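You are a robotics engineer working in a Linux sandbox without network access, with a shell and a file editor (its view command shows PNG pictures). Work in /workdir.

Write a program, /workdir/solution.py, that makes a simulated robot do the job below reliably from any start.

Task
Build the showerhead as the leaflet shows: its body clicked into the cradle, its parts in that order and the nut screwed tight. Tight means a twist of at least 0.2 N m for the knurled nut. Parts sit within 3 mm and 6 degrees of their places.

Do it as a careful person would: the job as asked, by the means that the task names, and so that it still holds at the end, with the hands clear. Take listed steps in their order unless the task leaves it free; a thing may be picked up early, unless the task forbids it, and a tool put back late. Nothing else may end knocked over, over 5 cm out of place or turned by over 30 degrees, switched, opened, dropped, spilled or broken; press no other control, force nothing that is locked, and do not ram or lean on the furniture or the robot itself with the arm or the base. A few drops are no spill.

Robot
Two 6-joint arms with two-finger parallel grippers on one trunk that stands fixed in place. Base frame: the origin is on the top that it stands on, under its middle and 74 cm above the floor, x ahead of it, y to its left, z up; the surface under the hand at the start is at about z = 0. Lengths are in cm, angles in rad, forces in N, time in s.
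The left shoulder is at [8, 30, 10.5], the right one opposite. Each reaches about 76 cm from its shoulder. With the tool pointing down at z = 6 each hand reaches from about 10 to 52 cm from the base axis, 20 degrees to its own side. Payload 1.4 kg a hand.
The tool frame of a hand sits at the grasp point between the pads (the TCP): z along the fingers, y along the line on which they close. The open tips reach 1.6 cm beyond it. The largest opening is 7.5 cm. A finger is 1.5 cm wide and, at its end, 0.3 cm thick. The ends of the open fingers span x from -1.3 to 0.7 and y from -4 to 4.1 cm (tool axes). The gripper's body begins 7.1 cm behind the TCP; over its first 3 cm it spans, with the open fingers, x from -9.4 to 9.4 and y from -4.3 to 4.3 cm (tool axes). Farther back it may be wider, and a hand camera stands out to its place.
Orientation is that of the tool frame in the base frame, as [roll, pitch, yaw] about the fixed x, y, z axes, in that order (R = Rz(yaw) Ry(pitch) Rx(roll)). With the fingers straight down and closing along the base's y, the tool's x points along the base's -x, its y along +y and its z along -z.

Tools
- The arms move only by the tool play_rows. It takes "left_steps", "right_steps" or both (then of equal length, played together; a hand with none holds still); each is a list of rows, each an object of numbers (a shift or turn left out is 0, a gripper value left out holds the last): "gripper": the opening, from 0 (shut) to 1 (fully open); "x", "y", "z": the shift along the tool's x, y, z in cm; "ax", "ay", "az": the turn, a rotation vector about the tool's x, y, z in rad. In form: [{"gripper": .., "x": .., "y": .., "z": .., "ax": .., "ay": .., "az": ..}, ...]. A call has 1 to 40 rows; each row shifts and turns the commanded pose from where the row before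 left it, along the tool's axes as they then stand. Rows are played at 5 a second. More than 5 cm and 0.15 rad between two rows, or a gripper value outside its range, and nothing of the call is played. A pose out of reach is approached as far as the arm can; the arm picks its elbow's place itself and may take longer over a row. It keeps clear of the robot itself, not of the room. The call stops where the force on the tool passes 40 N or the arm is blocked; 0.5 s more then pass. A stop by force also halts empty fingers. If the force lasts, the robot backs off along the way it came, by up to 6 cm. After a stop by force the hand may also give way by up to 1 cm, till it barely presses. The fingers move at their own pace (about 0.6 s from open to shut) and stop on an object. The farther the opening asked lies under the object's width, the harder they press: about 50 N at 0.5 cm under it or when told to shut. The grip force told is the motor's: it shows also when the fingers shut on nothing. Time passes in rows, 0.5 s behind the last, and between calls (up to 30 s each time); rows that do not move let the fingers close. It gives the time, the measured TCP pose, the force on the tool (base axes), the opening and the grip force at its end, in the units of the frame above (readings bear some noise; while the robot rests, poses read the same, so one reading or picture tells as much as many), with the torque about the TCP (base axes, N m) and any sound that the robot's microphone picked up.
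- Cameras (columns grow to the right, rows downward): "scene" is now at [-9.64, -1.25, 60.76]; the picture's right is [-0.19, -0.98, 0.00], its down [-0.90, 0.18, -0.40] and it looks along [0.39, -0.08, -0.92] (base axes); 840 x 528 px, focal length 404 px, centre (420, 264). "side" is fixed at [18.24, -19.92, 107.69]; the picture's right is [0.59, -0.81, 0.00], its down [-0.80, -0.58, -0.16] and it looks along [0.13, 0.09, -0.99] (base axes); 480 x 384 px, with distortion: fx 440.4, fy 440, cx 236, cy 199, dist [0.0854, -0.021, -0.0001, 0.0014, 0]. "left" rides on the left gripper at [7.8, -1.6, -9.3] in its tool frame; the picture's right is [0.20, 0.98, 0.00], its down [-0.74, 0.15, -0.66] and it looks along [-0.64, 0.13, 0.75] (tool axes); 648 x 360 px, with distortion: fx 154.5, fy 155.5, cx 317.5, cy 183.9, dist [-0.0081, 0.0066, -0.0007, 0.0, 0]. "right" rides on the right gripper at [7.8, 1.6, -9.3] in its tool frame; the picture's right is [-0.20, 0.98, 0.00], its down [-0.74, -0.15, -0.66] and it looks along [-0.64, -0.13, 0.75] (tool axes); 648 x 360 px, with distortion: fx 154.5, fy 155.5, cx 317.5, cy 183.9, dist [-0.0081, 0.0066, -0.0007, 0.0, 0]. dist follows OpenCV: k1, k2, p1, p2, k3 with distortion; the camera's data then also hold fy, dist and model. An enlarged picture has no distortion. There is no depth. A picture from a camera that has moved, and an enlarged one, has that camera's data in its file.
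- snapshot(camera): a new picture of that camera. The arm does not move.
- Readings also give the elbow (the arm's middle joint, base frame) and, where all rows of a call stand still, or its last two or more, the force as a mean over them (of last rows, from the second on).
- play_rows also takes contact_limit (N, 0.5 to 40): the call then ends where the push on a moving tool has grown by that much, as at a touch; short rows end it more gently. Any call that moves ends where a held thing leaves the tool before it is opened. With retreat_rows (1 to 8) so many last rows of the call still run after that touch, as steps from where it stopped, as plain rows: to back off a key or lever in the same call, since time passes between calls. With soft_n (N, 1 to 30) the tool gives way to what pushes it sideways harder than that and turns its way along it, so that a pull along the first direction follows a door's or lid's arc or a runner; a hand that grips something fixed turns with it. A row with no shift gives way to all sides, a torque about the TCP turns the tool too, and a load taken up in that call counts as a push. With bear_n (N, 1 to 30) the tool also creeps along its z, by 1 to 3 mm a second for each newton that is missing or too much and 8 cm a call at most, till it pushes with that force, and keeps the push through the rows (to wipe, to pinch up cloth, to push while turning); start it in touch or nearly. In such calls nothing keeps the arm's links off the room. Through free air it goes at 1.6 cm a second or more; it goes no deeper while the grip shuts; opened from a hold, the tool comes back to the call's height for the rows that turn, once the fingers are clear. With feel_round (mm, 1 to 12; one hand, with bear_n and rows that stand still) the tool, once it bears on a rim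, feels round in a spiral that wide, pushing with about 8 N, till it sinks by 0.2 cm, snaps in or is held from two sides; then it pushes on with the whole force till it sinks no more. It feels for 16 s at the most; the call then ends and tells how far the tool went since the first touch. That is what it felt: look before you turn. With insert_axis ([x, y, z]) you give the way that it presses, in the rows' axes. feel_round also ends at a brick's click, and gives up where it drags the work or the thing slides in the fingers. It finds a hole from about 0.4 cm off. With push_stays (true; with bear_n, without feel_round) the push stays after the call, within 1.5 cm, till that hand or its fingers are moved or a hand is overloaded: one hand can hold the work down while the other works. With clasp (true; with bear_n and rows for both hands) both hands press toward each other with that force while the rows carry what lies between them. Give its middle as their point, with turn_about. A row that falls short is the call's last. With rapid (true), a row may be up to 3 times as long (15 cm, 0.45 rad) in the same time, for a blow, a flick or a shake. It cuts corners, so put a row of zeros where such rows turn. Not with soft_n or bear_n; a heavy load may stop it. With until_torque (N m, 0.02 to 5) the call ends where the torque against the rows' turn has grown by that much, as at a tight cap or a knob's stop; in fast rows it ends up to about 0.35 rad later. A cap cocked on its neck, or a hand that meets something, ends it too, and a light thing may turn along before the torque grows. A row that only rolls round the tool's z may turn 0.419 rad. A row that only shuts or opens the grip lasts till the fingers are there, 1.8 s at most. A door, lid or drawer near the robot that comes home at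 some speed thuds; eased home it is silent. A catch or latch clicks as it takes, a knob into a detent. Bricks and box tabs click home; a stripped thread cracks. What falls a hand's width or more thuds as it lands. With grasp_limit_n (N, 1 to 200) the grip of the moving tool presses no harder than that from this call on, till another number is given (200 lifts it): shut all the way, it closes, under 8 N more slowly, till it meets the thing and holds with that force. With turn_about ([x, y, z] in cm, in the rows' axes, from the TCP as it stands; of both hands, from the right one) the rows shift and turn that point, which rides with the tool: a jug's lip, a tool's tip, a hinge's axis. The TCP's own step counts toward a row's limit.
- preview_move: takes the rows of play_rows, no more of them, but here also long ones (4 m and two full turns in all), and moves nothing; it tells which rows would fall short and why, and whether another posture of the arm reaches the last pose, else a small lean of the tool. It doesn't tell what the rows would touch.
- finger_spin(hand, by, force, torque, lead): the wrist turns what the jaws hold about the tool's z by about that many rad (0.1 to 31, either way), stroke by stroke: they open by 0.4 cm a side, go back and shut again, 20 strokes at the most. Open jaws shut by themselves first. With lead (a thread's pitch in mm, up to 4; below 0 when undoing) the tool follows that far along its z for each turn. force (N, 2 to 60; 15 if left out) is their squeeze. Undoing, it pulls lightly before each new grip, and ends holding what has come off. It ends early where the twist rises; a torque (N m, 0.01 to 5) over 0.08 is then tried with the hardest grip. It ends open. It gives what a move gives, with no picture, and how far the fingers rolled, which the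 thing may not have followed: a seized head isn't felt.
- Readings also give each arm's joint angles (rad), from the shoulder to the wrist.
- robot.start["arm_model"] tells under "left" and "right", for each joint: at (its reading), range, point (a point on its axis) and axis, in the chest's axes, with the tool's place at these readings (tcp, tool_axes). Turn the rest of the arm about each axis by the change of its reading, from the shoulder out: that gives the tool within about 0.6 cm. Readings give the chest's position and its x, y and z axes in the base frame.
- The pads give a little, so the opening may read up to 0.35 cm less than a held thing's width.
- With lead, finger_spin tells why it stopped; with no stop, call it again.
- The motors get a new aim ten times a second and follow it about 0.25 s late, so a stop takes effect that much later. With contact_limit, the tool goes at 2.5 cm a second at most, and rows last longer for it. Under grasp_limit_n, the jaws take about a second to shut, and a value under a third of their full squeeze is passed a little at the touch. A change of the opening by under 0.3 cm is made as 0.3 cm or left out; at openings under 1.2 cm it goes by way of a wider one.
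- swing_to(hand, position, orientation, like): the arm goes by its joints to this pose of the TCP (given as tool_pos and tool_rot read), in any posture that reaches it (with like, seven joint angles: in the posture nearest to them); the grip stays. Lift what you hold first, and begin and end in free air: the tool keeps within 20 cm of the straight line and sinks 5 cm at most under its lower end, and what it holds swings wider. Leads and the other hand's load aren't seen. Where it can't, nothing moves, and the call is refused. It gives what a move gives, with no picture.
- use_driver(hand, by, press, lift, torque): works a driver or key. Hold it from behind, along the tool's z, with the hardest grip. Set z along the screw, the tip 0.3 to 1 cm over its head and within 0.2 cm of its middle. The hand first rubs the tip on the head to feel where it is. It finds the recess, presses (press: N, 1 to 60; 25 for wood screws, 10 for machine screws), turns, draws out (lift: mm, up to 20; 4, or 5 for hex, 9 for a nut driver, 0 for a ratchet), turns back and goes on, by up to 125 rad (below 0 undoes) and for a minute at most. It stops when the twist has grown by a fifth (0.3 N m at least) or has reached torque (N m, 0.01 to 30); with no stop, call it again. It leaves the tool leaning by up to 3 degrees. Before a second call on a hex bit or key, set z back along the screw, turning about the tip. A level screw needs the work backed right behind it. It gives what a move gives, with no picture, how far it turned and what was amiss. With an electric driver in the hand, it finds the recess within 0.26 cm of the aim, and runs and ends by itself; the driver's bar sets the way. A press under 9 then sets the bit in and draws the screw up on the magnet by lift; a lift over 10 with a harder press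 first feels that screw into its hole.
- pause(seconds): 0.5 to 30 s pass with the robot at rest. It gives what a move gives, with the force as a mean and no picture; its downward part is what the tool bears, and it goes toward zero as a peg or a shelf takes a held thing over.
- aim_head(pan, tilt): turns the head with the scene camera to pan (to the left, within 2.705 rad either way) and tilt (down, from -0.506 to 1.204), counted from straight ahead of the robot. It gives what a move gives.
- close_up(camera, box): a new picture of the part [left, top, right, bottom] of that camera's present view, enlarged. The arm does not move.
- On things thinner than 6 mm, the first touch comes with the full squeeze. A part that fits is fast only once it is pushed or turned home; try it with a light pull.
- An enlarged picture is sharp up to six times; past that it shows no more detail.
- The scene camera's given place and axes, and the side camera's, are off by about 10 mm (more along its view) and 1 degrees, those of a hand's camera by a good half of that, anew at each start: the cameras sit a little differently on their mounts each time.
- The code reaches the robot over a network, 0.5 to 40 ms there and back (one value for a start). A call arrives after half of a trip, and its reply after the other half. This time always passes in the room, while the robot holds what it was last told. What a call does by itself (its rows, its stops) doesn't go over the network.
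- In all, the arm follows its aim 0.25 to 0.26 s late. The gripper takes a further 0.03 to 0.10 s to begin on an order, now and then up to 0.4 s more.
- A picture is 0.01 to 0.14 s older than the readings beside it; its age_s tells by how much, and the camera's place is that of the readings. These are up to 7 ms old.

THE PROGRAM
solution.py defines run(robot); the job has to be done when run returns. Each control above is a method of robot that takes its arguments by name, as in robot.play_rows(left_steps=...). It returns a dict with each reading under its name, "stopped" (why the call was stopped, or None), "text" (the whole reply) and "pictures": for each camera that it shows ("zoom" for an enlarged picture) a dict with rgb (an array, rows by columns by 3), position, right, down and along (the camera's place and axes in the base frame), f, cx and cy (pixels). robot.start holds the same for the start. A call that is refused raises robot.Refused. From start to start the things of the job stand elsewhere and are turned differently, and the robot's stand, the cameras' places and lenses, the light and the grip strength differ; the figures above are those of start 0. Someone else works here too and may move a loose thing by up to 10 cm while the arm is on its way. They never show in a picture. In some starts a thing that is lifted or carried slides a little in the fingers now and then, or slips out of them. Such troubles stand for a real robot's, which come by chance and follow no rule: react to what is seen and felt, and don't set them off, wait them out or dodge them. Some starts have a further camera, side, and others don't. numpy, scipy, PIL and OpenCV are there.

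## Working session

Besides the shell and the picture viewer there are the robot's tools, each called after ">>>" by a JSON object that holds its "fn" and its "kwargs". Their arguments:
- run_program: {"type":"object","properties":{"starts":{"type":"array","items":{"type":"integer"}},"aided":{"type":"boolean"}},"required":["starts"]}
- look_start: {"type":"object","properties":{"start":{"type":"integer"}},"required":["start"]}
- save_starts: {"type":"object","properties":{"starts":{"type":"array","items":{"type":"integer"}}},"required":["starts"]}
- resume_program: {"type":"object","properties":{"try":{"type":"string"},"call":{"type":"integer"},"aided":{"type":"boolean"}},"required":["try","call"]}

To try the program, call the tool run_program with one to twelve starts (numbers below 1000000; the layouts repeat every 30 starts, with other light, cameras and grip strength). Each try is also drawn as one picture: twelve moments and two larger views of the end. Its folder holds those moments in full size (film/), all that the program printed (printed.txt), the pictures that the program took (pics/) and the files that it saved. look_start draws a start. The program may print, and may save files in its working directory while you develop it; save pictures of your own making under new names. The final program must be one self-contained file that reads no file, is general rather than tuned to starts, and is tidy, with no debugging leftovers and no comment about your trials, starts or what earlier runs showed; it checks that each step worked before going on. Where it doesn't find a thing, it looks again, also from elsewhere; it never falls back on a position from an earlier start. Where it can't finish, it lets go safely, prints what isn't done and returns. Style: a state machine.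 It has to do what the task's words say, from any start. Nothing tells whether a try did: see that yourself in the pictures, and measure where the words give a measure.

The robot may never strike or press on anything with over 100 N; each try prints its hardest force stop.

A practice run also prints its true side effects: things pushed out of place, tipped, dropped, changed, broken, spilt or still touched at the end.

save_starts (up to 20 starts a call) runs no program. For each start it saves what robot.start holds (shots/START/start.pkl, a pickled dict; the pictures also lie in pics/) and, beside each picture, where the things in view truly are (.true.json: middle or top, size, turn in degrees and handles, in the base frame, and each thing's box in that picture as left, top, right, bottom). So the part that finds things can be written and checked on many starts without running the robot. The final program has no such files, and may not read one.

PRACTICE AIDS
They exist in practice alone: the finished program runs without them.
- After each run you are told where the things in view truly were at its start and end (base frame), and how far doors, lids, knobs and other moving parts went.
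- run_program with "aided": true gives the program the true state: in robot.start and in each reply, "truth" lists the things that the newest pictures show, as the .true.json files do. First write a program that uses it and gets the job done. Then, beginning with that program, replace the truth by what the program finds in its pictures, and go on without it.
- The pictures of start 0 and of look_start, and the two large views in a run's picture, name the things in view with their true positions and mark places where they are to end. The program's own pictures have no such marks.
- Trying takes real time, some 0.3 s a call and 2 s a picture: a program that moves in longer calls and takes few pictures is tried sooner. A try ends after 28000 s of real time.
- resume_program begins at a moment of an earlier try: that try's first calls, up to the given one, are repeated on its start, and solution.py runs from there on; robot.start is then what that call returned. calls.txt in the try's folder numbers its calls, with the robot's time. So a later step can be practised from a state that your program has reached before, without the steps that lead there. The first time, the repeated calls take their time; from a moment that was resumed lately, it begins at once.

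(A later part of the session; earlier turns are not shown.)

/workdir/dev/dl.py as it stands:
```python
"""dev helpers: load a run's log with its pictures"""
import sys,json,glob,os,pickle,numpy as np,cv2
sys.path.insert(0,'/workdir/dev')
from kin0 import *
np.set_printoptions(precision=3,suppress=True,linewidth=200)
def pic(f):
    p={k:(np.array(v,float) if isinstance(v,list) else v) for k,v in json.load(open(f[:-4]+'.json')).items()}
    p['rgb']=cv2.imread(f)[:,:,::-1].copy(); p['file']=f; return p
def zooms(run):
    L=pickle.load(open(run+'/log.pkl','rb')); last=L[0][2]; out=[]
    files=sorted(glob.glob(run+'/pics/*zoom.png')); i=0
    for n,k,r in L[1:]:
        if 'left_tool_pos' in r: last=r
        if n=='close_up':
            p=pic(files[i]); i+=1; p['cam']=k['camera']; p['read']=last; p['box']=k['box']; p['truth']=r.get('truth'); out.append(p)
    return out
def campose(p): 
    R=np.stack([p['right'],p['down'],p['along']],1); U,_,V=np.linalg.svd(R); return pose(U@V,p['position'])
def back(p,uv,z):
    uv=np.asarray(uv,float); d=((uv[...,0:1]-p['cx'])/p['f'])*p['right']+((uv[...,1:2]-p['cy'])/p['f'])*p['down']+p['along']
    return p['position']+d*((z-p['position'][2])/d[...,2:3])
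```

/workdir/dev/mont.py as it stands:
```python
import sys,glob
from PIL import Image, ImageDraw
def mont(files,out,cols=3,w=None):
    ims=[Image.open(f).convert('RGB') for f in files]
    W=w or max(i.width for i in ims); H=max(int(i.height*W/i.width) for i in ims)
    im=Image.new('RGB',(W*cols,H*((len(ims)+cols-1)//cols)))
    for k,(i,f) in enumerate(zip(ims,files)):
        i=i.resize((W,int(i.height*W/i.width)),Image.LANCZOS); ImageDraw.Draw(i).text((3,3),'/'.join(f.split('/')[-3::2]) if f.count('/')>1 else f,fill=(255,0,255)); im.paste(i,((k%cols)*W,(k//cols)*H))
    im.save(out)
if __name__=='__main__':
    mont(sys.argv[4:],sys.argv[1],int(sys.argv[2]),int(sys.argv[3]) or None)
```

>>> {"fn": "run_program", "kwargs": {"starts": [0,1,2,3,4,5,6,7,8,9], "aided": true}}

```text
start 0: the program ran to its end; ended at 13 s after 18 calls; force stops 0; side effects: none; picture: runs/024_start0/film.png
truly, at the start (base frame, cm): mesh strainer middle [6.7, 13.9, 0.4], turned -21.0 degrees; pleated filter middle [14.6, -16.9, 0.5], turned 162.0 degrees; bead cartridge middle [45.4, -5.6, 0.5], turned 143.0 degrees; spray rotor middle [-8.8, -6.6, 0.4], turned -126.0 degrees; spindle seal middle [13.3, 5.4, 0.4], turned 75.0 degrees; spray plate middle [40.0, 7.5, 0.8], turned 65.0 degrees; showerhead body middle [49.1, -35.4, 3.5], turned -100.0 degrees; knurled nut middle [32.3, 13.0, 0.7], turned -42.0 degrees; showerhead leaflet middle [56.0, 17.1, 13.3], turned -44.0 degrees
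truly, at the end (base frame, cm): mesh strainer middle [6.7, 13.9, 0.4], turned -21.0 degrees; pleated filter middle [14.6, -16.9, 0.5], turned 162.0 degrees; bead cartridge middle [45.4, -5.6, 0.5], turned 143.0 degrees; spray rotor middle [-8.8, -6.6, 0.4], turned -126.0 degrees; spindle seal middle [13.3, 5.4, 0.4], turned 75.0 degrees; spray plate middle [40.0, 7.5, 0.8], turned 65.0 degrees; showerhead body middle [49.1, -35.4, 3.5], turned -100.0 degrees; knurled nut middle [32.3, 13.0, 0.7], turned -42.0 degrees; showerhead leaflet middle [56.0, 17.1, 13.3], turned -44.0 degrees

start 1: the program ran to its end; ended at 14 s after 18 calls; force stops 0; side effects: none; picture: runs/024_start1/film.png
truly, at the start (base frame, cm): mesh strainer middle [6.5, 16.2, 0.4], turned -173.0 degrees; pleated filter middle [54.2, 22.1, 0.5], turned -55.0 degrees; bead cartridge middle [15.3, -0.2, 0.5], turned -121.0 degrees; spray rotor middle [48.8, 32.8, 0.4], turned 5.0 degrees; spindle seal middle [22.6, 4.3, 0.4], turned 35.0 degrees; spray plate middle [46.2, 10.9, 0.8], turned -170.0 degrees; showerhead body middle [39.4, -31.3, 3.5], turned -145.0 degrees; knurled nut middle [41.8, -4.7, 0.7], turned 174.0 degrees; showerhead leaflet middle [65.5, -6.9, 13.3], turned -88.0 degrees
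truly, at the end (base frame, cm): mesh strainer middle [6.5, 16.2, 0.4], turned -173.0 degrees; pleated filter middle [54.2, 22.1, 0.5], turned -55.0 degrees; bead cartridge middle [15.3, -0.2, 0.5], turned -121.0 degrees; spray rotor middle [48.8, 32.8, 0.4], turned 5.0 degrees; spindle seal middle [22.6, 4.3, 0.4], turned 35.0 degrees; spray plate middle [46.2, 10.9, 0.8], turned -170.0 degrees; showerhead body middle [39.4, -31.3, 3.5], turned -145.0 degrees; knurled nut middle [41.8, -4.7, 0.7], turned 174.0 degrees; showerhead leaflet middle [65.5, -6.9, 13.3], turned -88.0 degrees

start 2: the program ran to its end; ended at 14 s after 18 calls; force stops 0; side effects: none; picture: runs/024_start2/film.png
truly, at the start (base frame, cm): mesh strainer middle [28.1, 12.9, 0.4], turned -67.0 degrees; pleated filter middle [43.1, 5.0, 0.5], turned 30.0 degrees; bead cartridge middle [45.2, -3.8, 0.5], turned -8.0 degrees; spray rotor middle [20.1, 23.6, 0.4], turned -4.0 degrees; spindle seal middle [19.4, 16.2, 0.4], turned -2.0 degrees; spray plate middle [14.5, -16.0, 0.8], turned 54.0 degrees; showerhead body middle [35.3, -38.2, 3.5], turned -8.0 degrees; knurled nut middle [44.8, -15.6, 0.7], turned -46.0 degrees; showerhead leaflet middle [64.8, -16.4, 13.3], turned -88.0 degrees
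truly, at the end (base frame, cm): mesh strainer middle [28.1, 12.9, 0.4], turned -67.0 degrees; pleated filter middle [43.1, 5.0, 0.5], turned 30.0 degrees; bead cartridge middle [45.2, -3.8, 0.5], turned -8.0 degrees; spray rotor middle [20.1, 23.6, 0.4], turned -4.0 degrees; spindle seal middle [19.4, 16.2, 0.4], turned -2.0 degrees; spray plate middle [14.5, -16.0, 0.8], turned 54.0 degrees; showerhead body middle [35.3, -38.2, 3.5], turned -8.0 degrees; knurled nut middle [44.8, -15.6, 0.7], turned -46.0 degrees; showerhead leaflet middle [64.8, -16.4, 13.3], turned -88.0 degrees

start 3: the program ran to its end; ended at 14 s after 18 calls; force stops 0; side effects: none; picture: runs/024_start3/film.png
truly, at the start (base frame, cm): mesh strainer middle [20.0, 25.2, 0.4], turned 119.0 degrees; pleated filter middle [43.3, -13.3, 0.5], turned 13.0 degrees; bead cartridge middle [12.7, 2.9, 0.5], turned -149.0 degrees; spray rotor middle [38.7, 6.7, 0.4], turned -124.0 degrees; spindle seal middle [30.5, 6.3, 0.4], turned -78.0 degrees; spray plate middle [41.0, -23.6, 0.8], turned -175.0 degrees; showerhead body middle [22.8, -41.4, 3.5], turned 125.0 degrees; knurled nut middle [13.6, -22.3, 0.7], turned 50.0 degrees; showerhead leaflet middle [62.2, -21.8, 13.3], turned -89.0 degrees
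truly, at the end (base frame, cm): mesh strainer middle [20.0, 25.2, 0.4], turned 119.0 degrees; pleated filter middle [43.3, -13.3, 0.5], turned 13.0 degrees; bead cartridge middle [12.7, 2.9, 0.5], turned -149.0 degrees; spray rotor middle [38.7, 6.7, 0.4], turned -124.0 degrees; spindle seal middle [30.5, 6.3, 0.4], turned -78.0 degrees; spray plate middle [41.0, -23.6, 0.8], turned -175.0 degrees; showerhead body middle [22.8, -41.4, 3.5], turned 125.0 degrees; knurled nut middle [13.6, -22.3, 0.7], turned 50.0 degrees; showerhead leaflet middle [62.2, -21.8, 13.3], turned -89.0 degrees

start 4: the program ran to its end; ended at 14 s after 18 calls; force stops 0; side effects: none; picture: runs/024_start4/film.png
truly, at the start (base frame, cm): mesh strainer middle [12.0, 13.4, 0.4], turned 139.0 degrees; pleated filter middle [16.9, -17.1, 0.5], turned 73.0 degrees; bead cartridge middle [26.1, 5.0, 0.5], turned -160.0 degrees; spray rotor middle [44.2, -8.9, 0.4], turned 15.0 degrees; spindle seal middle [47.6, -28.3, 0.4], turned -81.0 degrees; spray plate middle [45.0, -20.6, 0.8], turned -1.0 degrees; showerhead body middle [34.4, -50.6, 3.5], turned 112.0 degrees; knurled nut middle [34.9, 7.7, 0.7], turned -113.0 degrees; showerhead leaflet middle [65.1, -16.9, 13.3], turned -91.0 degrees
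truly, at the end (base frame, cm): mesh strainer middle [12.0, 13.4, 0.4], turned 139.0 degrees; pleated filter middle [16.9, -17.1, 0.5], turned 73.0 degrees; bead cartridge middle [26.1, 5.0, 0.5], turned -160.0 degrees; spray rotor middle [44.2, -8.9, 0.4], turned 15.0 degrees; spindle seal middle [47.6, -28.3, 0.4], turned -81.0 degrees; spray plate middle [45.0, -20.6, 0.8], turned -1.0 degrees; showerhead body middle [34.4, -50.6, 3.5], turned 112.0 degrees; knurled nut middle [34.9, 7.7, 0.7], turned -113.0 degrees; showerhead leaflet middle [65.1, -16.9, 13.3], turned -91.0 degrees

start 5: the program ran to its end; ended at 14 s after 18 calls; force stops 0; side effects: none; picture: runs/024_start5/film.png
truly, at the start (base frame, cm): mesh strainer middle [24.8, 9.9, 0.4], turned 3.0 degrees; pleated filter middle [49.6, -0.5, 0.5], turned 127.0 degrees; bead cartridge middle [13.3, 21.2, 0.5], turned -176.0 degrees; spray rotor middle [29.9, 23.2, 0.4], turned -35.0 degrees; spindle seal middle [34.0, 6.2, 0.4], turned -80.0 degrees; spray plate middle [14.9, -6.1, 0.8], turned 23.0 degrees; showerhead body middle [33.6, -58.2, 3.5], turned -26.0 degrees; knurled nut middle [36.5, -36.5, 0.7], turned -95.0 degrees; showerhead leaflet middle [67.3, -24.7, 13.3], turned -94.0 degrees
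truly, at the end (base frame, cm): mesh strainer middle [24.8, 9.9, 0.4], turned 3.0 degrees; pleated filter middle [49.6, -0.5, 0.5], turned 127.0 degrees; bead cartridge middle [13.3, 21.2, 0.5], turned -176.0 degrees; spray rotor middle [29.9, 23.2, 0.4], turned -35.0 degrees; spindle seal middle [34.0, 6.2, 0.4], turned -80.0 degrees; spray plate middle [14.9, -6.1, 0.8], turned 23.0 degrees; showerhead body middle [33.6, -58.2, 3.5], turned -26.0 degrees; knurled nut middle [36.5, -36.5, 0.7], turned -95.0 degrees; showerhead leaflet middle [67.3, -24.7, 13.3], turned -94.0 degrees

start 6: the program ran to its end; ended at 13 s after 18 calls; force stops 0; side effects: none; picture: runs/024_start6/film.png
truly, at the start (base frame, cm): mesh strainer middle [38.7, 11.7, 0.4], turned 162.0 degrees; pleated filter middle [40.9, 28.8, 0.5], turned 157.0 degrees; bead cartridge middle [16.9, 3.6, 0.5], turned 81.0 degrees; spray rotor middle [18.0, 21.3, 0.4], turned -111.0 degrees; spindle seal middle [33.2, 25.1, 0.4], turned 57.0 degrees; spray plate middle [45.4, 0.4, 0.8], turned 16.0 degrees; showerhead body middle [42.3, -29.9, 3.5], turned 83.0 degrees; knurled nut middle [16.0, -20.7, 0.7], turned -134.0 degrees; showerhead leaflet middle [64.3, -12.1, 13.3], turned -88.0 degrees
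truly, at the end (base frame, cm): mesh strainer middle [38.7, 11.7, 0.4], turned 162.0 degrees; pleated filter middle [40.9, 28.8, 0.5], turned 157.0 degrees; bead cartridge middle [16.9, 3.6, 0.5], turned 81.0 degrees; spray rotor middle [18.0, 21.3, 0.4], turned -111.0 degrees; spindle seal middle [33.2, 25.1, 0.4], turned 57.0 degrees; spray plate middle [45.4, 0.4, 0.8], turned 16.0 degrees; showerhead body middle [42.3, -29.9, 3.5], turned 83.0 degrees; knurled nut middle [16.0, -20.7, 0.7], turned -134.0 degrees; showerhead leaflet middle [64.3, -12.1, 13.3], turned -88.0 degrees

start 7: the program ran to its end; ended at 14 s after 18 calls; force stops 0; side effects: none; picture: runs/024_start7/film.png
truly, at the start (base frame, cm): mesh strainer middle [18.0, 15.2, 0.4], turned -164.0 degrees; pleated filter middle [17.6, 6.2, 0.5], turned -3.0 degrees; bead cartridge middle [50.5, 22.6, 0.5], turned 173.0 degrees; spray rotor middle [16.1, -13.7, 0.4], turned 153.0 degrees; spindle seal middle [28.5, 34.7, 0.4], turned -60.0 degrees; spray plate middle [43.4, -10.0, 0.8], turned 121.0 degrees; showerhead body middle [27.9, -41.9, 3.5], turned 55.0 degrees; knurled nut middle [38.3, 7.3, 0.7], turned -170.0 degrees; showerhead leaflet middle [61.2, -14.5, 13.3], turned -92.0 degrees
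truly, at the end (base frame, cm): mesh strainer middle [18.0, 15.2, 0.4], turned -164.0 degrees; pleated filter middle [17.6, 6.2, 0.5], turned -3.0 degrees; bead cartridge middle [50.5, 22.6, 0.5], turned 173.0 degrees; spray rotor middle [16.1, -13.7, 0.4], turned 153.0 degrees; spindle seal middle [28.5, 34.7, 0.4], turned -60.0 degrees; spray plate middle [43.4, -10.0, 0.8], turned 121.0 degrees; showerhead body middle [27.9, -41.9, 3.5], turned 55.0 degrees; knurled nut middle [38.3, 7.3, 0.7], turned -170.0 degrees; showerhead leaflet middle [61.2, -14.5, 13.3], turned -92.0 degrees

start 8: the program ran to its end; ended at 14 s after 18 calls; force stops 0; side effects: none; picture: runs/024_start8/film.png
truly, at the start (base frame, cm): mesh strainer middle [16.2, 15.0, 0.4], turned 60.0 degrees; pleated filter middle [18.8, -14.9, 0.5], turned 151.0 degrees; bead cartridge middle [12.2, -7.3, 0.5], turned -77.0 degrees; spray rotor middle [24.5, 8.8, 0.4], turned -163.0 degrees; spindle seal middle [34.5, -1.6, 0.4], turned -178.0 degrees; spray plate middle [31.4, -30.4, 0.8], turned -137.0 degrees; showerhead body middle [52.1, -46.2, 3.5], turned 38.0 degrees; knurled nut middle [58.8, -29.7, 0.7], turned -94.0 degrees; showerhead leaflet middle [60.7, 0.7, 13.3], turned -56.0 degrees
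truly, at the end (base frame, cm): mesh strainer middle [16.2, 15.0, 0.4], turned 60.0 degrees; pleated filter middle [18.8, -14.9, 0.5], turned 151.0 degrees; bead cartridge middle [12.2, -7.3, 0.5], turned -77.0 degrees; spray rotor middle [24.5, 8.8, 0.4], turned -163.0 degrees; spindle seal middle [34.5, -1.6, 0.4], turned -178.0 degrees; spray plate middle [31.4, -30.4, 0.8], turned -137.0 degrees; showerhead body middle [52.1, -46.2, 3.5], turned 38.0 degrees; knurled nut middle [58.8, -29.7, 0.7], turned -94.0 degrees; showerhead leaflet middle [60.7, 0.7, 13.3], turned -56.0 degrees

start 9: the program ran to its end; ended at 14 s after 18 calls; force stops 0; side effects: none; picture: runs/024_start9/film.png
truly, at the start (base frame, cm): mesh strainer middle [7.8, 9.3, 0.4], turned 108.0 degrees; pleated filter middle [18.6, 6.3, 0.5], turned 90.0 degrees; bead cartridge middle [13.3, -9.9, 0.5], turned 118.0 degrees; spray rotor middle [42.8, 7.5, 0.4], turned -168.0 degrees; spindle seal middle [40.3, -19.9, 0.4], turned 144.0 degrees; spray plate middle [45.0, -4.3, 0.8], turned 96.0 degrees; showerhead body middle [41.9, -45.2, 3.5], turned -109.0 degrees; knurled nut middle [22.5, -20.7, 0.7], turned 173.0 degrees; showerhead leaflet middle [66.2, -18.2, 13.3], turned -94.0 degrees
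truly, at the end (base frame, cm): mesh strainer middle [7.8, 9.3, 0.4], turned 108.0 degrees; pleated filter middle [18.6, 6.3, 0.5], turned 90.0 degrees; bead cartridge middle [13.3, -9.9, 0.5], turned 118.0 degrees; spray rotor middle [42.8, 7.5, 0.4], turned -168.0 degrees; spindle seal middle [40.3, -19.9, 0.4], turned 144.0 degrees; spray plate middle [45.0, -4.3, 0.8], turned 96.0 degrees; showerhead body middle [41.9, -45.2, 3.5], turned -109.0 degrees; knurled nut middle [22.5, -20.7, 0.7], turned 173.0 degrees; showerhead leaflet middle [66.2, -18.2, 13.3], turned -94.0 degrees
```

>>> {"fn": "run_program", "kwargs": {"starts": [10,11,12,13,14,15,16,17,18,19], "aided": true}}

```text
start 10: the program ran to its end; ended at 14 s after 18 calls; force stops 0; side effects: none; picture: runs/025_start10/film.png
truly, at the start (base frame, cm): mesh strainer middle [11.7, 9.4, 0.4], turned -175.0 degrees; pleated filter middle [38.1, 31.5, 0.5], turned 163.0 degrees; bead cartridge middle [27.9, 28.0, 0.5], turned -64.0 degrees; spray rotor middle [28.0, 37.1, 0.4], turned -76.0 degrees; spindle seal middle [41.7, 25.1, 0.4], turned -149.0 degrees; spray plate middle [48.3, 13.2, 0.8], turned -14.0 degrees; showerhead body middle [34.0, -23.3, 3.5], turned -162.0 degrees; knurled nut middle [40.2, 4.4, 0.7], turned -146.0 degrees; showerhead leaflet middle [67.2, 8.1, 13.3], turned -85.0 degrees
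truly, at the end (base frame, cm): mesh strainer middle [11.7, 9.4, 0.4], turned -175.0 degrees; pleated filter middle [38.1, 31.5, 0.5], turned 163.0 degrees; bead cartridge middle [27.9, 28.0, 0.5], turned -64.0 degrees; spray rotor middle [28.0, 37.1, 0.4], turned -76.0 degrees; spindle seal middle [41.7, 25.1, 0.4], turned -149.0 degrees; spray plate middle [48.3, 13.2, 0.8], turned -14.0 degrees; showerhead body middle [34.0, -23.3, 3.5], turned -162.0 degrees; knurled nut middle [40.2, 4.4, 0.7], turned -146.0 degrees; showerhead leaflet middle [67.2, 8.1, 13.3], turned -85.0 degrees

start 11: the program ran to its end; ended at 14 s after 18 calls; force stops 0; side effects: none; picture: runs/025_start11/film.png
truly, at the start (base frame, cm): mesh strainer middle [49.6, 38.0, 0.4], turned 140.0 degrees; pleated filter middle [24.0, 29.1, 0.5], turned -158.0 degrees; bead cartridge middle [43.6, 24.0, 0.5], turned -11.0 degrees; spray rotor middle [19.6, 49.1, 0.4], turned 41.0 degrees; spindle seal middle [43.1, 17.7, 0.4], turned 76.0 degrees; spray plate middle [46.7, 1.9, 0.8], turned -164.0 degrees; showerhead body middle [22.6, -13.4, 3.5], turned 25.0 degrees; knurled nut middle [32.0, 38.6, 0.7], turned 26.0 degrees; showerhead leaflet middle [67.2, 5.7, 13.3], turned -88.0 degrees
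truly, at the end (base frame, cm): mesh strainer middle [49.6, 38.0, 0.4], turned 140.0 degrees; pleated filter middle [24.0, 29.1, 0.5], turned -158.0 degrees; bead cartridge middle [43.6, 24.0, 0.5], turned -11.0 degrees; spray rotor middle [19.6, 49.1, 0.4], turned 41.0 degrees; spindle seal middle [43.1, 17.7, 0.4], turned 76.0 degrees; spray plate middle [46.7, 1.9, 0.8], turned -164.0 degrees; showerhead body middle [22.6, -13.4, 3.5], turned 25.0 degrees; knurled nut middle [32.0, 38.6, 0.7], turned 26.0 degrees; showerhead leaflet middle [67.2, 5.7, 13.3], turned -88.0 degrees

start 12: the program ran to its end; ended at 13 s after 18 calls; force stops 0; side effects: none; picture: runs/025_start12/film.png
truly, at the start (base frame, cm): mesh strainer middle [36.1, 27.8, 0.4], turned 71.0 degrees; pleated filter middle [20.2, 8.2, 0.5], turned -80.0 degrees; bead cartridge middle [32.7, 13.2, 0.5], turned -128.0 degrees; spray rotor middle [14.5, -9.0, 0.4], turned -68.0 degrees; spindle seal middle [24.4, 18.6, 0.4], turned -163.0 degrees; spray plate middle [47.3, 10.0, 0.8], turned 23.0 degrees; showerhead body middle [37.9, -34.6, 3.5], turned -15.0 degrees; knurled nut middle [45.6, -17.0, 0.7], turned 20.0 degrees; showerhead leaflet middle [66.5, -4.9, 13.3], turned -92.0 degrees
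truly, at the end (base frame, cm): mesh strainer middle [36.1, 27.8, 0.4], turned 71.0 degrees; pleated filter middle [20.2, 8.2, 0.5], turned -80.0 degrees; bead cartridge middle [32.7, 13.2, 0.5], turned -128.0 degrees; spray rotor middle [14.5, -9.0, 0.4], turned -68.0 degrees; spindle seal middle [24.4, 18.6, 0.4], turned -163.0 degrees; spray plate middle [47.3, 10.0, 0.8], turned 23.0 degrees; showerhead body middle [37.9, -34.6, 3.5], turned -15.0 degrees; knurled nut middle [45.6, -17.0, 0.7], turned 20.0 degrees; showerhead leaflet middle [66.5, -4.9, 13.3], turned -92.0 degrees

start 13: the program ran to its end; ended at 14 s after 18 calls; force stops 0; side effects: none; picture: runs/025_start13/film.png
truly, at the start (base frame, cm): mesh strainer middle [18.4, -10.4, 0.4], turned 3.0 degrees; pleated filter middle [34.6, -30.0, 0.5], turned 70.0 degrees; bead cartridge middle [17.0, 13.3, 0.5], turned 168.0 degrees; spray rotor middle [51.2, -22.8, 0.4], turned 162.0 degrees; spindle seal middle [25.4, -11.1, 0.4], turned 158.0 degrees; spray plate middle [36.0, 1.8, 0.8], turned 168.0 degrees; showerhead body middle [78.7, -23.8, 3.5], turned -88.0 degrees; knurled nut middle [53.9, 2.7, 0.7], turned 42.0 degrees; showerhead leaflet middle [58.4, 28.0, 13.3], turned 1.0 degrees
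truly, at the end (base frame, cm): mesh strainer middle [18.4, -10.4, 0.4], turned 3.0 degrees; pleated filter middle [34.6, -30.0, 0.5], turned 70.0 degrees; bead cartridge middle [17.0, 13.3, 0.5], turned 168.0 degrees; spray rotor middle [51.2, -22.8, 0.4], turned 162.0 degrees; spray plate middle [36.0, 1.8, 0.8], turned 168.0 degrees; showerhead body middle [78.7, -23.8, 3.5], turned -88.0 degrees; knurled nut middle [53.9, 2.7, 0.7], turned 42.0 degrees; showerhead leaflet middle [58.4, 28.0, 13.3], turned 1.0 degrees

start 14: the program ran to its end; ended at 14 s after 18 calls; force stops 0; side effects: none; picture: runs/025_start14/film.png
truly, at the start (base frame, cm): mesh strainer middle [9.4, 7.4, 0.4], turned 166.0 degrees; pleated filter middle [9.2, -7.2, 0.5], turned -59.0 degrees; bead cartridge middle [19.8, 16.5, 0.5], turned -141.0 degrees; spray rotor middle [18.3, -28.3, 0.4], turned -38.0 degrees; spindle seal middle [50.6, -22.2, 0.4], turned -148.0 degrees; spray plate middle [50.7, -36.3, 0.8], turned 177.0 degrees; showerhead body middle [26.2, -44.3, 3.5], turned 170.0 degrees; knurled nut middle [42.7, -9.2, 0.7], turned 73.0 degrees; showerhead leaflet middle [65.0, -8.4, 13.3], turned -91.0 degrees
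truly, at the end (base frame, cm): mesh strainer middle [9.4, 7.4, 0.4], turned 166.0 degrees; pleated filter middle [9.2, -7.2, 0.5], turned -59.0 degrees; bead cartridge middle [19.8, 16.5, 0.5], turned -141.0 degrees; spray rotor middle [18.3, -28.3, 0.4], turned -38.0 degrees; spindle seal middle [50.6, -22.2, 0.4], turned -148.0 degrees; spray plate middle [50.7, -36.3, 0.8], turned 177.0 degrees; showerhead body middle [26.2, -44.3, 3.5], turned 170.0 degrees; knurled nut middle [42.7, -9.2, 0.7], turned 73.0 degrees; showerhead leaflet middle [65.0, -8.4, 13.3], turned -91.0 degrees

start 15: the program ran to its end; ended at 14 s after 18 calls; force stops 0; side effects: none; picture: runs/025_start15/film.png
truly, at the start (base frame, cm): mesh strainer middle [18.0, 13.9, 0.4], turned -55.0 degrees; pleated filter middle [30.1, 39.6, 0.5], turned 144.0 degrees; bead cartridge middle [34.8, 25.8, 0.5], turned -115.0 degrees; spray rotor middle [22.7, -1.7, 0.4], turned -69.0 degrees; spindle seal middle [40.7, -6.0, 0.4], turned 147.0 degrees; spray plate middle [42.4, 8.7, 0.8], turned -78.0 degrees; showerhead body middle [33.9, -34.2, 3.5], turned -65.0 degrees; knurled nut middle [14.6, -7.8, 0.7], turned -101.0 degrees; showerhead leaflet middle [62.9, -9.6, 13.3], turned -89.0 degrees
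truly, at the end (base frame, cm): mesh strainer middle [18.0, 13.9, 0.4], turned -55.0 degrees; pleated filter middle [30.1, 39.6, 0.5], turned 144.0 degrees; bead cartridge middle [34.8, 25.8, 0.5], turned -115.0 degrees; spray rotor middle [22.7, -1.7, 0.4], turned -69.0 degrees; spindle seal middle [40.7, -6.0, 0.4], turned 147.0 degrees; spray plate middle [42.4, 8.7, 0.8], turned -78.0 degrees; showerhead body middle [33.9, -34.2, 3.5], turned -65.0 degrees; knurled nut middle [14.6, -7.8, 0.7], turned -101.0 degrees; showerhead leaflet middle [62.9, -9.6, 13.3], turned -89.0 degrees

start 16: the program ran to its end; ended at 14 s after 18 calls; force stops 0; side effects: none; picture: runs/025_start16/film.png
truly, at the start (base frame, cm): mesh strainer middle [33.2, 8.1, 0.4], turned 131.0 degrees; pleated filter middle [1.9, -17.4, 0.5], turned 16.0 degrees; bead cartridge middle [31.6, -28.8, 0.5], turned 132.0 degrees; spray rotor middle [17.3, -19.2, 0.4], turned -67.0 degrees; spindle seal middle [22.3, 15.4, 0.4], turned 29.0 degrees; spray plate middle [46.9, -3.7, 0.8], turned -6.0 degrees; showerhead body middle [57.0, -37.4, 3.5], turned 44.0 degrees; knurled nut middle [29.2, 1.3, 0.7], turned -174.0 degrees; showerhead leaflet middle [56.3, 13.0, 13.3], turned -46.0 degrees
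truly, at the end (base frame, cm): mesh strainer middle [33.2, 8.1, 0.4], turned 131.0 degrees; pleated filter middle [1.9, -17.4, 0.5], turned 16.0 degrees; bead cartridge middle [31.6, -28.8, 0.5], turned 132.0 degrees; spindle seal middle [22.3, 15.4, 0.4], turned 29.0 degrees; spray plate middle [46.9, -3.7, 0.8], turned -6.0 degrees; showerhead body middle [57.0, -37.4, 3.5], turned 44.0 degrees; knurled nut middle [29.2, 1.3, 0.7], turned -174.0 degrees; showerhead leaflet middle [56.3, 13.0, 13.3], turned -46.0 degrees

start 17: the program ran to its end; ended at 14 s after 18 calls; force stops 0; side effects: none; picture: runs/025_start17/film.png
truly, at the start (base frame, cm): mesh strainer middle [16.8, 58.8, 0.4], turned 161.0 degrees; pleated filter middle [18.0, 20.5, 0.5], turned 109.0 degrees; bead cartridge middle [48.5, 19.1, 0.5], turned -111.0 degrees; spray rotor middle [31.4, 59.0, 0.4], turned 114.0 degrees; spindle seal middle [12.4, 48.1, 0.4], turned -117.0 degrees; spray plate middle [37.0, 45.3, 0.8], turned -152.0 degrees; showerhead body middle [31.3, -8.8, 3.5], turned 153.0 degrees; knurled nut middle [24.0, 4.9, 0.7], turned 108.0 degrees; showerhead leaflet middle [66.6, 26.7, 13.3], turned -93.0 degrees
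truly, at the end (base frame, cm): mesh strainer middle [16.8, 58.8, 0.4], turned 161.0 degrees; pleated filter middle [18.0, 20.5, 0.5], turned 109.0 degrees; bead cartridge middle [48.5, 19.1, 0.5], turned -111.0 degrees; spray rotor middle [31.4, 59.0, 0.4], turned 114.0 degrees; spindle seal middle [12.4, 48.1, 0.4], turned -117.0 degrees; spray plate middle [37.0, 45.3, 0.8], turned -152.0 degrees; showerhead body middle [31.3, -8.8, 3.5], turned 153.0 degrees; knurled nut middle [24.0, 4.9, 0.7], turned 108.0 degrees; showerhead leaflet middle [66.6, 26.7, 13.3], turned -93.0 degrees

start 18: the program ran to its end; ended at 13 s after 18 calls; force stops 0; side effects: none; picture: runs/025_start18/film.png
truly, at the start (base frame, cm): mesh strainer middle [42.5, 27.0, 0.4], turned -85.0 degrees; pleated filter middle [18.0, -12.3, 0.5], turned 7.0 degrees; bead cartridge middle [41.5, 14.2, 0.5], turned 65.0 degrees; spray rotor middle [42.4, 1.7, 0.4], turned 61.0 degrees; spindle seal middle [26.9, 16.8, 0.4], turned -93.0 degrees; spray plate middle [13.1, -2.0, 0.8], turned -167.0 degrees; showerhead body middle [40.2, -27.5, 3.5], turned 62.0 degrees; knurled nut middle [33.2, 11.1, 0.7], turned 80.0 degrees; showerhead leaflet middle [64.7, 1.0, 13.3], turned -82.0 degrees
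truly, at the end (base frame, cm): mesh strainer middle [42.5, 27.0, 0.4], turned -85.0 degrees; pleated filter middle [18.0, -12.3, 0.5], turned 7.0 degrees; bead cartridge middle [41.5, 14.2, 0.5], turned 65.0 degrees; spray rotor middle [42.4, 1.7, 0.4], turned 61.0 degrees; spindle seal middle [26.9, 16.8, 0.4], turned -93.0 degrees; spray plate middle [13.1, -2.0, 0.8], turned -167.0 degrees; showerhead body middle [40.2, -27.5, 3.5], turned 62.0 degrees; knurled nut middle [33.2, 11.1, 0.7], turned 80.0 degrees; showerhead leaflet middle [64.7, 1.0, 13.3], turned -82.0 degrees

start 19: the program ran to its end; ended at 14 s after 18 calls; force stops 0; side effects: none; picture: runs/025_start19/film.png
truly, at the start (base frame, cm): mesh strainer middle [41.3, 27.2, 0.4], turned 81.0 degrees; pleated filter middle [19.1, 9.3, 0.5], turned 61.0 degrees; bead cartridge middle [4.2, 12.0, 0.5], turned 70.0 degrees; spray rotor middle [25.2, 27.7, 0.4], turned -137.0 degrees; spindle seal middle [21.2, 1.0, 0.4], turned -128.0 degrees; spray plate middle [43.4, -11.6, 0.8], turned -98.0 degrees; showerhead body middle [35.4, -37.8, 3.5], turned 174.0 degrees; knurled nut middle [45.8, 6.6, 0.7], turned 65.0 degrees; showerhead leaflet middle [64.4, 2.9, 13.3], turned -101.0 degrees
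truly, at the end (base frame, cm): mesh strainer middle [41.3, 27.2, 0.4], turned 81.0 degrees; pleated filter middle [19.1, 9.3, 0.5], turned 61.0 degrees; bead cartridge middle [4.2, 12.0, 0.5], turned 70.0 degrees; spray rotor middle [25.2, 27.7, 0.4], turned -137.0 degrees; spindle seal middle [21.2, 1.0, 0.4], turned -128.0 degrees; spray plate middle [43.4, -11.6, 0.8], turned -98.0 degrees; showerhead body middle [35.4, -37.8, 3.5], turned 174.0 degrees; knurled nut middle [45.8, 6.6, 0.7], turned 65.0 degrees; showerhead leaflet middle [64.4, 2.9, 13.3], turned -101.0 degrees
```

>>> {"fn": "run_program", "kwargs": {"starts": [20,21,22,23,24,25,26,27,28,29], "aided": true}}

```text
start 20: the program ran to its end; ended at 14 s after 18 calls; force stops 0; side effects: none; picture: runs/026_start20/film.png
truly, at the start (base frame, cm): mesh strainer middle [11.0, 13.7, 0.4], turned -26.0 degrees; pleated filter middle [19.3, 0.6, 0.5], turned -28.0 degrees; bead cartridge middle [29.1, 27.0, 0.5], turned 1.0 degrees; spray rotor middle [25.7, 13.5, 0.4], turned 153.0 degrees; spindle seal middle [15.3, -12.2, 0.4], turned 173.0 degrees; spray plate middle [50.9, -3.3, 0.8], turned -160.0 degrees; showerhead body middle [22.6, -41.5, 3.5], turned -119.0 degrees; knurled nut middle [47.2, -14.7, 0.7], turned 143.0 degrees; showerhead leaflet middle [68.2, -1.9, 13.3], turned -90.0 degrees
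truly, at the end (base frame, cm): mesh strainer middle [11.0, 13.7, 0.4], turned -26.0 degrees; pleated filter middle [19.3, 0.6, 0.5], turned -28.0 degrees; bead cartridge middle [29.1, 27.0, 0.5], turned 1.0 degrees; spray rotor middle [25.7, 13.5, 0.4], turned 153.0 degrees; spray plate middle [50.9, -3.3, 0.8], turned -160.0 degrees; showerhead body middle [22.6, -41.5, 3.5], turned -119.0 degrees; knurled nut middle [47.2, -14.7, 0.7], turned 143.0 degrees; showerhead leaflet middle [68.2, -1.9, 13.3], turned -90.0 degrees

start 21: the program ran to its end; ended at 14 s after 18 calls; force stops 0; side effects: none; picture: runs/026_start21/film.png
truly, at the start (base frame, cm): mesh strainer middle [38.4, 45.0, 0.4], turned 1.0 degrees; pleated filter middle [60.4, 31.0, 0.5], turned 53.0 degrees; bead cartridge middle [59.7, 49.5, 0.5], turned 126.0 degrees; spray rotor middle [40.1, 30.6, 0.4], turned -84.0 degrees; spindle seal middle [46.8, 38.6, 0.4], turned -160.0 degrees; spray plate middle [27.3, 24.7, 0.8], turned 55.0 degrees; showerhead body middle [12.8, 5.0, 3.5], turned 128.0 degrees; knurled nut middle [49.9, 12.0, 0.7], turned 51.0 degrees; showerhead leaflet middle [52.3, -13.2, 13.3], turned -114.0 degrees
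truly, at the end (base frame, cm): mesh strainer middle [38.4, 45.0, 0.4], turned 1.0 degrees; pleated filter middle [60.4, 31.0, 0.5], turned 53.0 degrees; bead cartridge middle [59.7, 49.5, 0.5], turned 126.0 degrees; spray rotor middle [40.1, 30.6, 0.4], turned -84.0 degrees; spindle seal middle [46.8, 38.6, 0.4], turned -160.0 degrees; spray plate middle [27.3, 24.7, 0.8], turned 55.0 degrees; showerhead body middle [12.8, 5.0, 3.5], turned 128.0 degrees; knurled nut middle [49.9, 12.0, 0.7], turned 51.0 degrees; showerhead leaflet middle [52.3, -13.2, 13.3], turned -114.0 degrees

start 22: the program ran to its end; ended at 14 s after 18 calls; force stops 0; side effects: none; picture: runs/026_start22/film.png
truly, at the start (base frame, cm): mesh strainer middle [31.3, 20.4, 0.4], turned -8.0 degrees; pleated filter middle [18.7, 16.6, 0.5], turned 106.0 degrees; bead cartridge middle [47.4, 18.4, 0.5], turned -125.0 degrees; spray rotor middle [29.2, 33.7, 0.4], turned -76.0 degrees; spindle seal middle [51.9, 34.9, 0.4], turned -112.0 degrees; spray plate middle [45.9, 0.7, 0.8], turned 137.0 degrees; showerhead body middle [41.8, -24.4, 3.5], turned 50.0 degrees; knurled nut middle [21.6, -15.5, 0.7], turned 80.0 degrees; showerhead leaflet middle [68.0, -1.4, 13.3], turned -93.0 degrees
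truly, at the end (base frame, cm): mesh strainer middle [31.3, 20.4, 0.4], turned -8.0 degrees; pleated filter middle [18.7, 16.6, 0.5], turned 106.0 degrees; bead cartridge middle [47.4, 18.4, 0.5], turned -125.0 degrees; spray rotor middle [29.2, 33.7, 0.4], turned -76.0 degrees; spindle seal middle [51.9, 34.9, 0.4], turned -112.0 degrees; spray plate middle [45.9, 0.7, 0.8], turned 137.0 degrees; showerhead body middle [41.8, -24.4, 3.5], turned 50.0 degrees; knurled nut middle [21.6, -15.5, 0.7], turned 80.0 degrees; showerhead leaflet middle [68.0, -1.4, 13.3], turned -93.0 degrees

start 23: the program ran to its end; ended at 14 s after 18 calls; force stops 0; side effects: none; picture: runs/026_start23/film.png
truly, at the start (base frame, cm): mesh strainer middle [48.2, 23.1, 0.4], turned -75.0 degrees; pleated filter middle [17.9, -15.2, 0.5], turned 98.0 degrees; bead cartridge middle [28.9, 19.2, 0.5], turned 4.0 degrees; spray rotor middle [22.4, 29.8, 0.4], turned 132.0 degrees; spindle seal middle [25.6, 11.8, 0.4], turned -157.0 degrees; spray plate middle [47.8, -5.5, 0.8], turned 95.0 degrees; showerhead body middle [31.0, -38.9, 3.5], turned 130.0 degrees; knurled nut middle [36.8, 21.4, 0.7], turned -65.0 degrees; showerhead leaflet middle [64.2, -2.6, 13.3], turned -89.0 degrees
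truly, at the end (base frame, cm): mesh strainer middle [48.2, 23.1, 0.4], turned -75.0 degrees; pleated filter middle [17.9, -15.2, 0.5], turned 98.0 degrees; bead cartridge middle [28.9, 19.2, 0.5], turned 4.0 degrees; spray rotor middle [22.4, 29.8, 0.4], turned 132.0 degrees; spindle seal middle [25.6, 11.8, 0.4], turned -157.0 degrees; spray plate middle [47.8, -5.5, 0.8], turned 95.0 degrees; showerhead body middle [31.0, -38.9, 3.5], turned 130.0 degrees; knurled nut middle [36.8, 21.4, 0.7], turned -65.0 degrees; showerhead leaflet middle [64.2, -2.6, 13.3], turned -89.0 degrees

start 24: the program ran to its end; ended at 13 s after 18 calls; force stops 0; side effects: none; picture: runs/026_start24/film.png
truly, at the start (base frame, cm): mesh strainer middle [25.5, 11.9, 0.4], turned -96.0 degrees; pleated filter middle [29.0, -23.4, 0.5], turned -85.0 degrees; bead cartridge middle [15.2, 3.4, 0.5], turned -147.0 degrees; spray rotor middle [8.5, -9.1, 0.4], turned -91.0 degrees; spindle seal middle [22.8, -16.8, 0.4], turned -98.0 degrees; spray plate middle [46.5, -6.2, 0.8], turned -142.0 degrees; showerhead body middle [67.9, -42.4, 3.5], turned -12.0 degrees; knurled nut middle [52.2, -16.4, 0.7], turned 49.0 degrees; showerhead leaflet middle [58.7, 8.3, 13.3], turned -46.0 degrees
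truly, at the end (base frame, cm): mesh strainer middle [25.5, 11.9, 0.4], turned -96.0 degrees; pleated filter middle [29.0, -23.4, 0.5], turned -85.0 degrees; bead cartridge middle [15.2, 3.4, 0.5], turned -147.0 degrees; spray rotor middle [8.5, -9.1, 0.4], turned -91.0 degrees; spindle seal middle [22.8, -16.8, 0.4], turned -98.0 degrees; spray plate middle [46.5, -6.2, 0.8], turned -142.0 degrees; showerhead body middle [67.9, -42.4, 3.5], turned -12.0 degrees; knurled nut middle [52.2, -16.4, 0.7], turned 49.0 degrees; showerhead leaflet middle [58.7, 8.3, 13.3], turned -46.0 degrees

start 25: the program ran to its end; ended at 14 s after 18 calls; force stops 0; side effects: none; picture: runs/026_start25/film.png
truly, at the start (base frame, cm): mesh strainer middle [45.3, 22.5, 0.4], turned 105.0 degrees; pleated filter middle [17.6, 25.1, 0.5], turned 171.0 degrees; bead cartridge middle [25.6, 15.6, 0.5], turned 150.0 degrees; spray rotor middle [13.6, -1.8, 0.4], turned -123.0 degrees; spindle seal middle [40.3, -14.7, 0.4], turned 28.0 degrees; spray plate middle [40.4, 0.4, 0.8], turned -16.0 degrees; showerhead body middle [37.2, -38.7, 3.5], turned -66.0 degrees; knurled nut middle [27.8, 7.6, 0.7], turned -41.0 degrees; showerhead leaflet middle [60.8, -10.3, 13.3], turned -81.0 degrees
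truly, at the end (base frame, cm): mesh strainer middle [45.3, 22.5, 0.4], turned 105.0 degrees; pleated filter middle [17.6, 25.1, 0.5], turned 171.0 degrees; bead cartridge middle [25.6, 15.6, 0.5], turned 150.0 degrees; spray rotor middle [13.6, -1.8, 0.4], turned -123.0 degrees; spindle seal middle [40.3, -14.7, 0.4], turned 28.0 degrees; spray plate middle [40.4, 0.4, 0.8], turned -16.0 degrees; showerhead body middle [37.2, -38.7, 3.5], turned -66.0 degrees; knurled nut middle [27.8, 7.6, 0.7], turned -41.0 degrees; showerhead leaflet middle [60.8, -10.3, 13.3], turned -81.0 degrees

start 26: the program ran to its end; ended at 14 s after 18 calls; force stops 0; side effects: none; picture: runs/026_start26/film.png
truly, at the start (base frame, cm): mesh strainer middle [22.6, -25.0, 0.4], turned -113.0 degrees; pleated filter middle [53.6, -26.4, 0.5], turned -72.0 degrees; bead cartridge middle [13.0, -2.4, 0.5], turned 3.0 degrees; spray rotor middle [23.2, -5.0, 0.4], turned -40.0 degrees; spindle seal middle [40.4, 11.6, 0.4], turned 96.0 degrees; spray plate middle [52.4, 6.0, 0.8], turned -141.0 degrees; showerhead body middle [75.2, -3.9, 3.5], turned 119.0 degrees; knurled nut middle [39.5, -23.2, 0.7], turned 135.0 degrees; showerhead leaflet middle [55.9, 24.6, 13.3], turned -1.0 degrees
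truly, at the end (base frame, cm): mesh strainer middle [22.6, -25.0, 0.4], turned -113.0 degrees; pleated filter middle [53.6, -26.4, 0.5], turned -72.0 degrees; bead cartridge middle [13.0, -2.4, 0.5], turned 3.0 degrees; spray rotor middle [23.2, -5.0, 0.4], turned -40.0 degrees; spindle seal middle [40.4, 11.6, 0.4], turned 96.0 degrees; spray plate middle [52.4, 6.0, 0.8], turned -141.0 degrees; showerhead body middle [75.2, -3.9, 3.5], turned 119.0 degrees; knurled nut middle [39.5, -23.2, 0.7], turned 135.0 degrees; showerhead leaflet middle [55.9, 24.6, 13.3], turned -1.0 degrees

start 27: the program ran to its end; ended at 14 s after 18 calls; force stops 0; side effects: none; picture: runs/026_start27/film.png
truly, at the start (base frame, cm): mesh strainer middle [30.0, 13.4, 0.4], turned 36.0 degrees; pleated filter middle [12.4, 0.9, 0.5], turned -102.0 degrees; bead cartridge middle [41.6, -0.8, 0.5], turned 37.0 degrees; spray rotor middle [42.9, 13.0, 0.4], turned -102.0 degrees; spindle seal middle [16.6, 13.4, 0.4], turned -159.0 degrees; spray plate middle [13.4, -10.9, 0.8], turned 41.0 degrees; showerhead body middle [27.1, -40.0, 3.5], turned -170.0 degrees; knurled nut middle [48.1, -20.6, 0.7], turned -146.0 degrees; showerhead leaflet middle [64.7, -0.6, 13.3], turned -89.0 degrees
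truly, at the end (base frame, cm): mesh strainer middle [30.0, 13.4, 0.4], turned 36.0 degrees; pleated filter middle [12.4, 0.9, 0.5], turned -102.0 degrees; bead cartridge middle [41.6, -0.8, 0.5], turned 37.0 degrees; spray rotor middle [42.9, 13.0, 0.4], turned -102.0 degrees; spindle seal middle [16.6, 13.4, 0.4], turned -159.0 degrees; spray plate middle [13.4, -10.9, 0.8], turned 41.0 degrees; showerhead body middle [27.1, -40.0, 3.5], turned -170.0 degrees; knurled nut middle [48.1, -20.6, 0.7], turned -146.0 degrees; showerhead leaflet middle [64.7, -0.6, 13.3], turned -89.0 degrees

start 28: the program ran to its end; ended at 13 s after 18 calls; force stops 0; side effects: none; picture: runs/026_start28/film.png
truly, at the start (base frame, cm): mesh strainer middle [10.5, -4.1, 0.4], turned 58.0 degrees; pleated filter middle [43.2, -11.1, 0.5], turned 43.0 degrees; bead cartridge middle [32.4, 18.0, 0.5], turned -33.0 degrees; spray rotor middle [20.3, -10.2, 0.4], turned -49.0 degrees; spindle seal middle [3.6, 14.3, 0.4], turned 59.0 degrees; spray plate middle [44.0, 28.0, 0.8], turned -29.0 degrees; showerhead body middle [44.7, -37.3, 3.5], turned -100.0 degrees; knurled nut middle [21.3, -27.9, 0.7], turned 169.0 degrees; showerhead leaflet middle [66.6, 3.5, 13.3], turned -86.0 degrees
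truly, at the end (base frame, cm): mesh strainer middle [10.5, -4.1, 0.4], turned 58.0 degrees; pleated filter middle [43.2, -11.1, 0.5], turned 43.0 degrees; bead cartridge middle [32.4, 18.0, 0.5], turned -33.0 degrees; spray rotor middle [20.3, -10.2, 0.4], turned -49.0 degrees; spindle seal middle [3.6, 14.3, 0.4], turned 59.0 degrees; spray plate middle [44.0, 28.0, 0.8], turned -29.0 degrees; showerhead body middle [44.7, -37.3, 3.5], turned -100.0 degrees; showerhead leaflet middle [66.6, 3.5, 13.3], turned -86.0 degrees

start 29: the program ran to its end; ended at 14 s after 18 calls; force stops 0; side effects: none; picture: runs/026_start29/film.png
truly, at the start (base frame, cm): mesh strainer middle [32.1, 21.5, 0.4], turned 109.0 degrees; pleated filter middle [12.9, -0.4, 0.5], turned -180.0 degrees; bead cartridge middle [13.4, -12.3, 0.5], turned 111.0 degrees; spray rotor middle [19.6, 16.5, 0.4], turned 145.0 degrees; spindle seal middle [44.1, 11.4, 0.4], turned -131.0 degrees; spray plate middle [41.7, -2.2, 0.8], turned -31.0 degrees; showerhead body middle [33.3, -47.1, 3.5], turned -28.0 degrees; knurled nut middle [18.9, -29.7, 0.7], turned -77.0 degrees; showerhead leaflet middle [60.6, -2.9, 13.3], turned -90.0 degrees
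truly, at the end (base frame, cm): mesh strainer middle [32.1, 21.5, 0.4], turned 109.0 degrees; pleated filter middle [12.9, -0.4, 0.5], turned -180.0 degrees; bead cartridge middle [13.4, -12.3, 0.5], turned 111.0 degrees; spray rotor middle [19.6, 16.5, 0.4], turned 145.0 degrees; spindle seal middle [44.1, 11.4, 0.4], turned -131.0 degrees; spray plate middle [41.7, -2.2, 0.8], turned -31.0 degrees; showerhead body middle [33.3, -47.1, 3.5], turned -28.0 degrees; knurled nut middle [18.9, -29.7, 0.7], turned -77.0 degrees; showerhead leaflet middle [60.6, -2.9, 13.3], turned -90.0 degrees
```

```bash
cd /workdir; ls -d runs/02[456]* | wc -l; python - <<'E'
import sys,glob
sys.path.insert(0,'dev')
import dl
from mont import mont
F=[]
for s in (0,5,8,13,16,17,21,24,26):
    r=glob.glob(f'runs/02[456]_start{s}')[0]; Z=[p for p in dl.zooms(r) if p['box']==[0,0,840,528]]
    F+=[Z[0]['file']]
mont(F,'tmp/a.png',3,640)
E
```

```text
30
```

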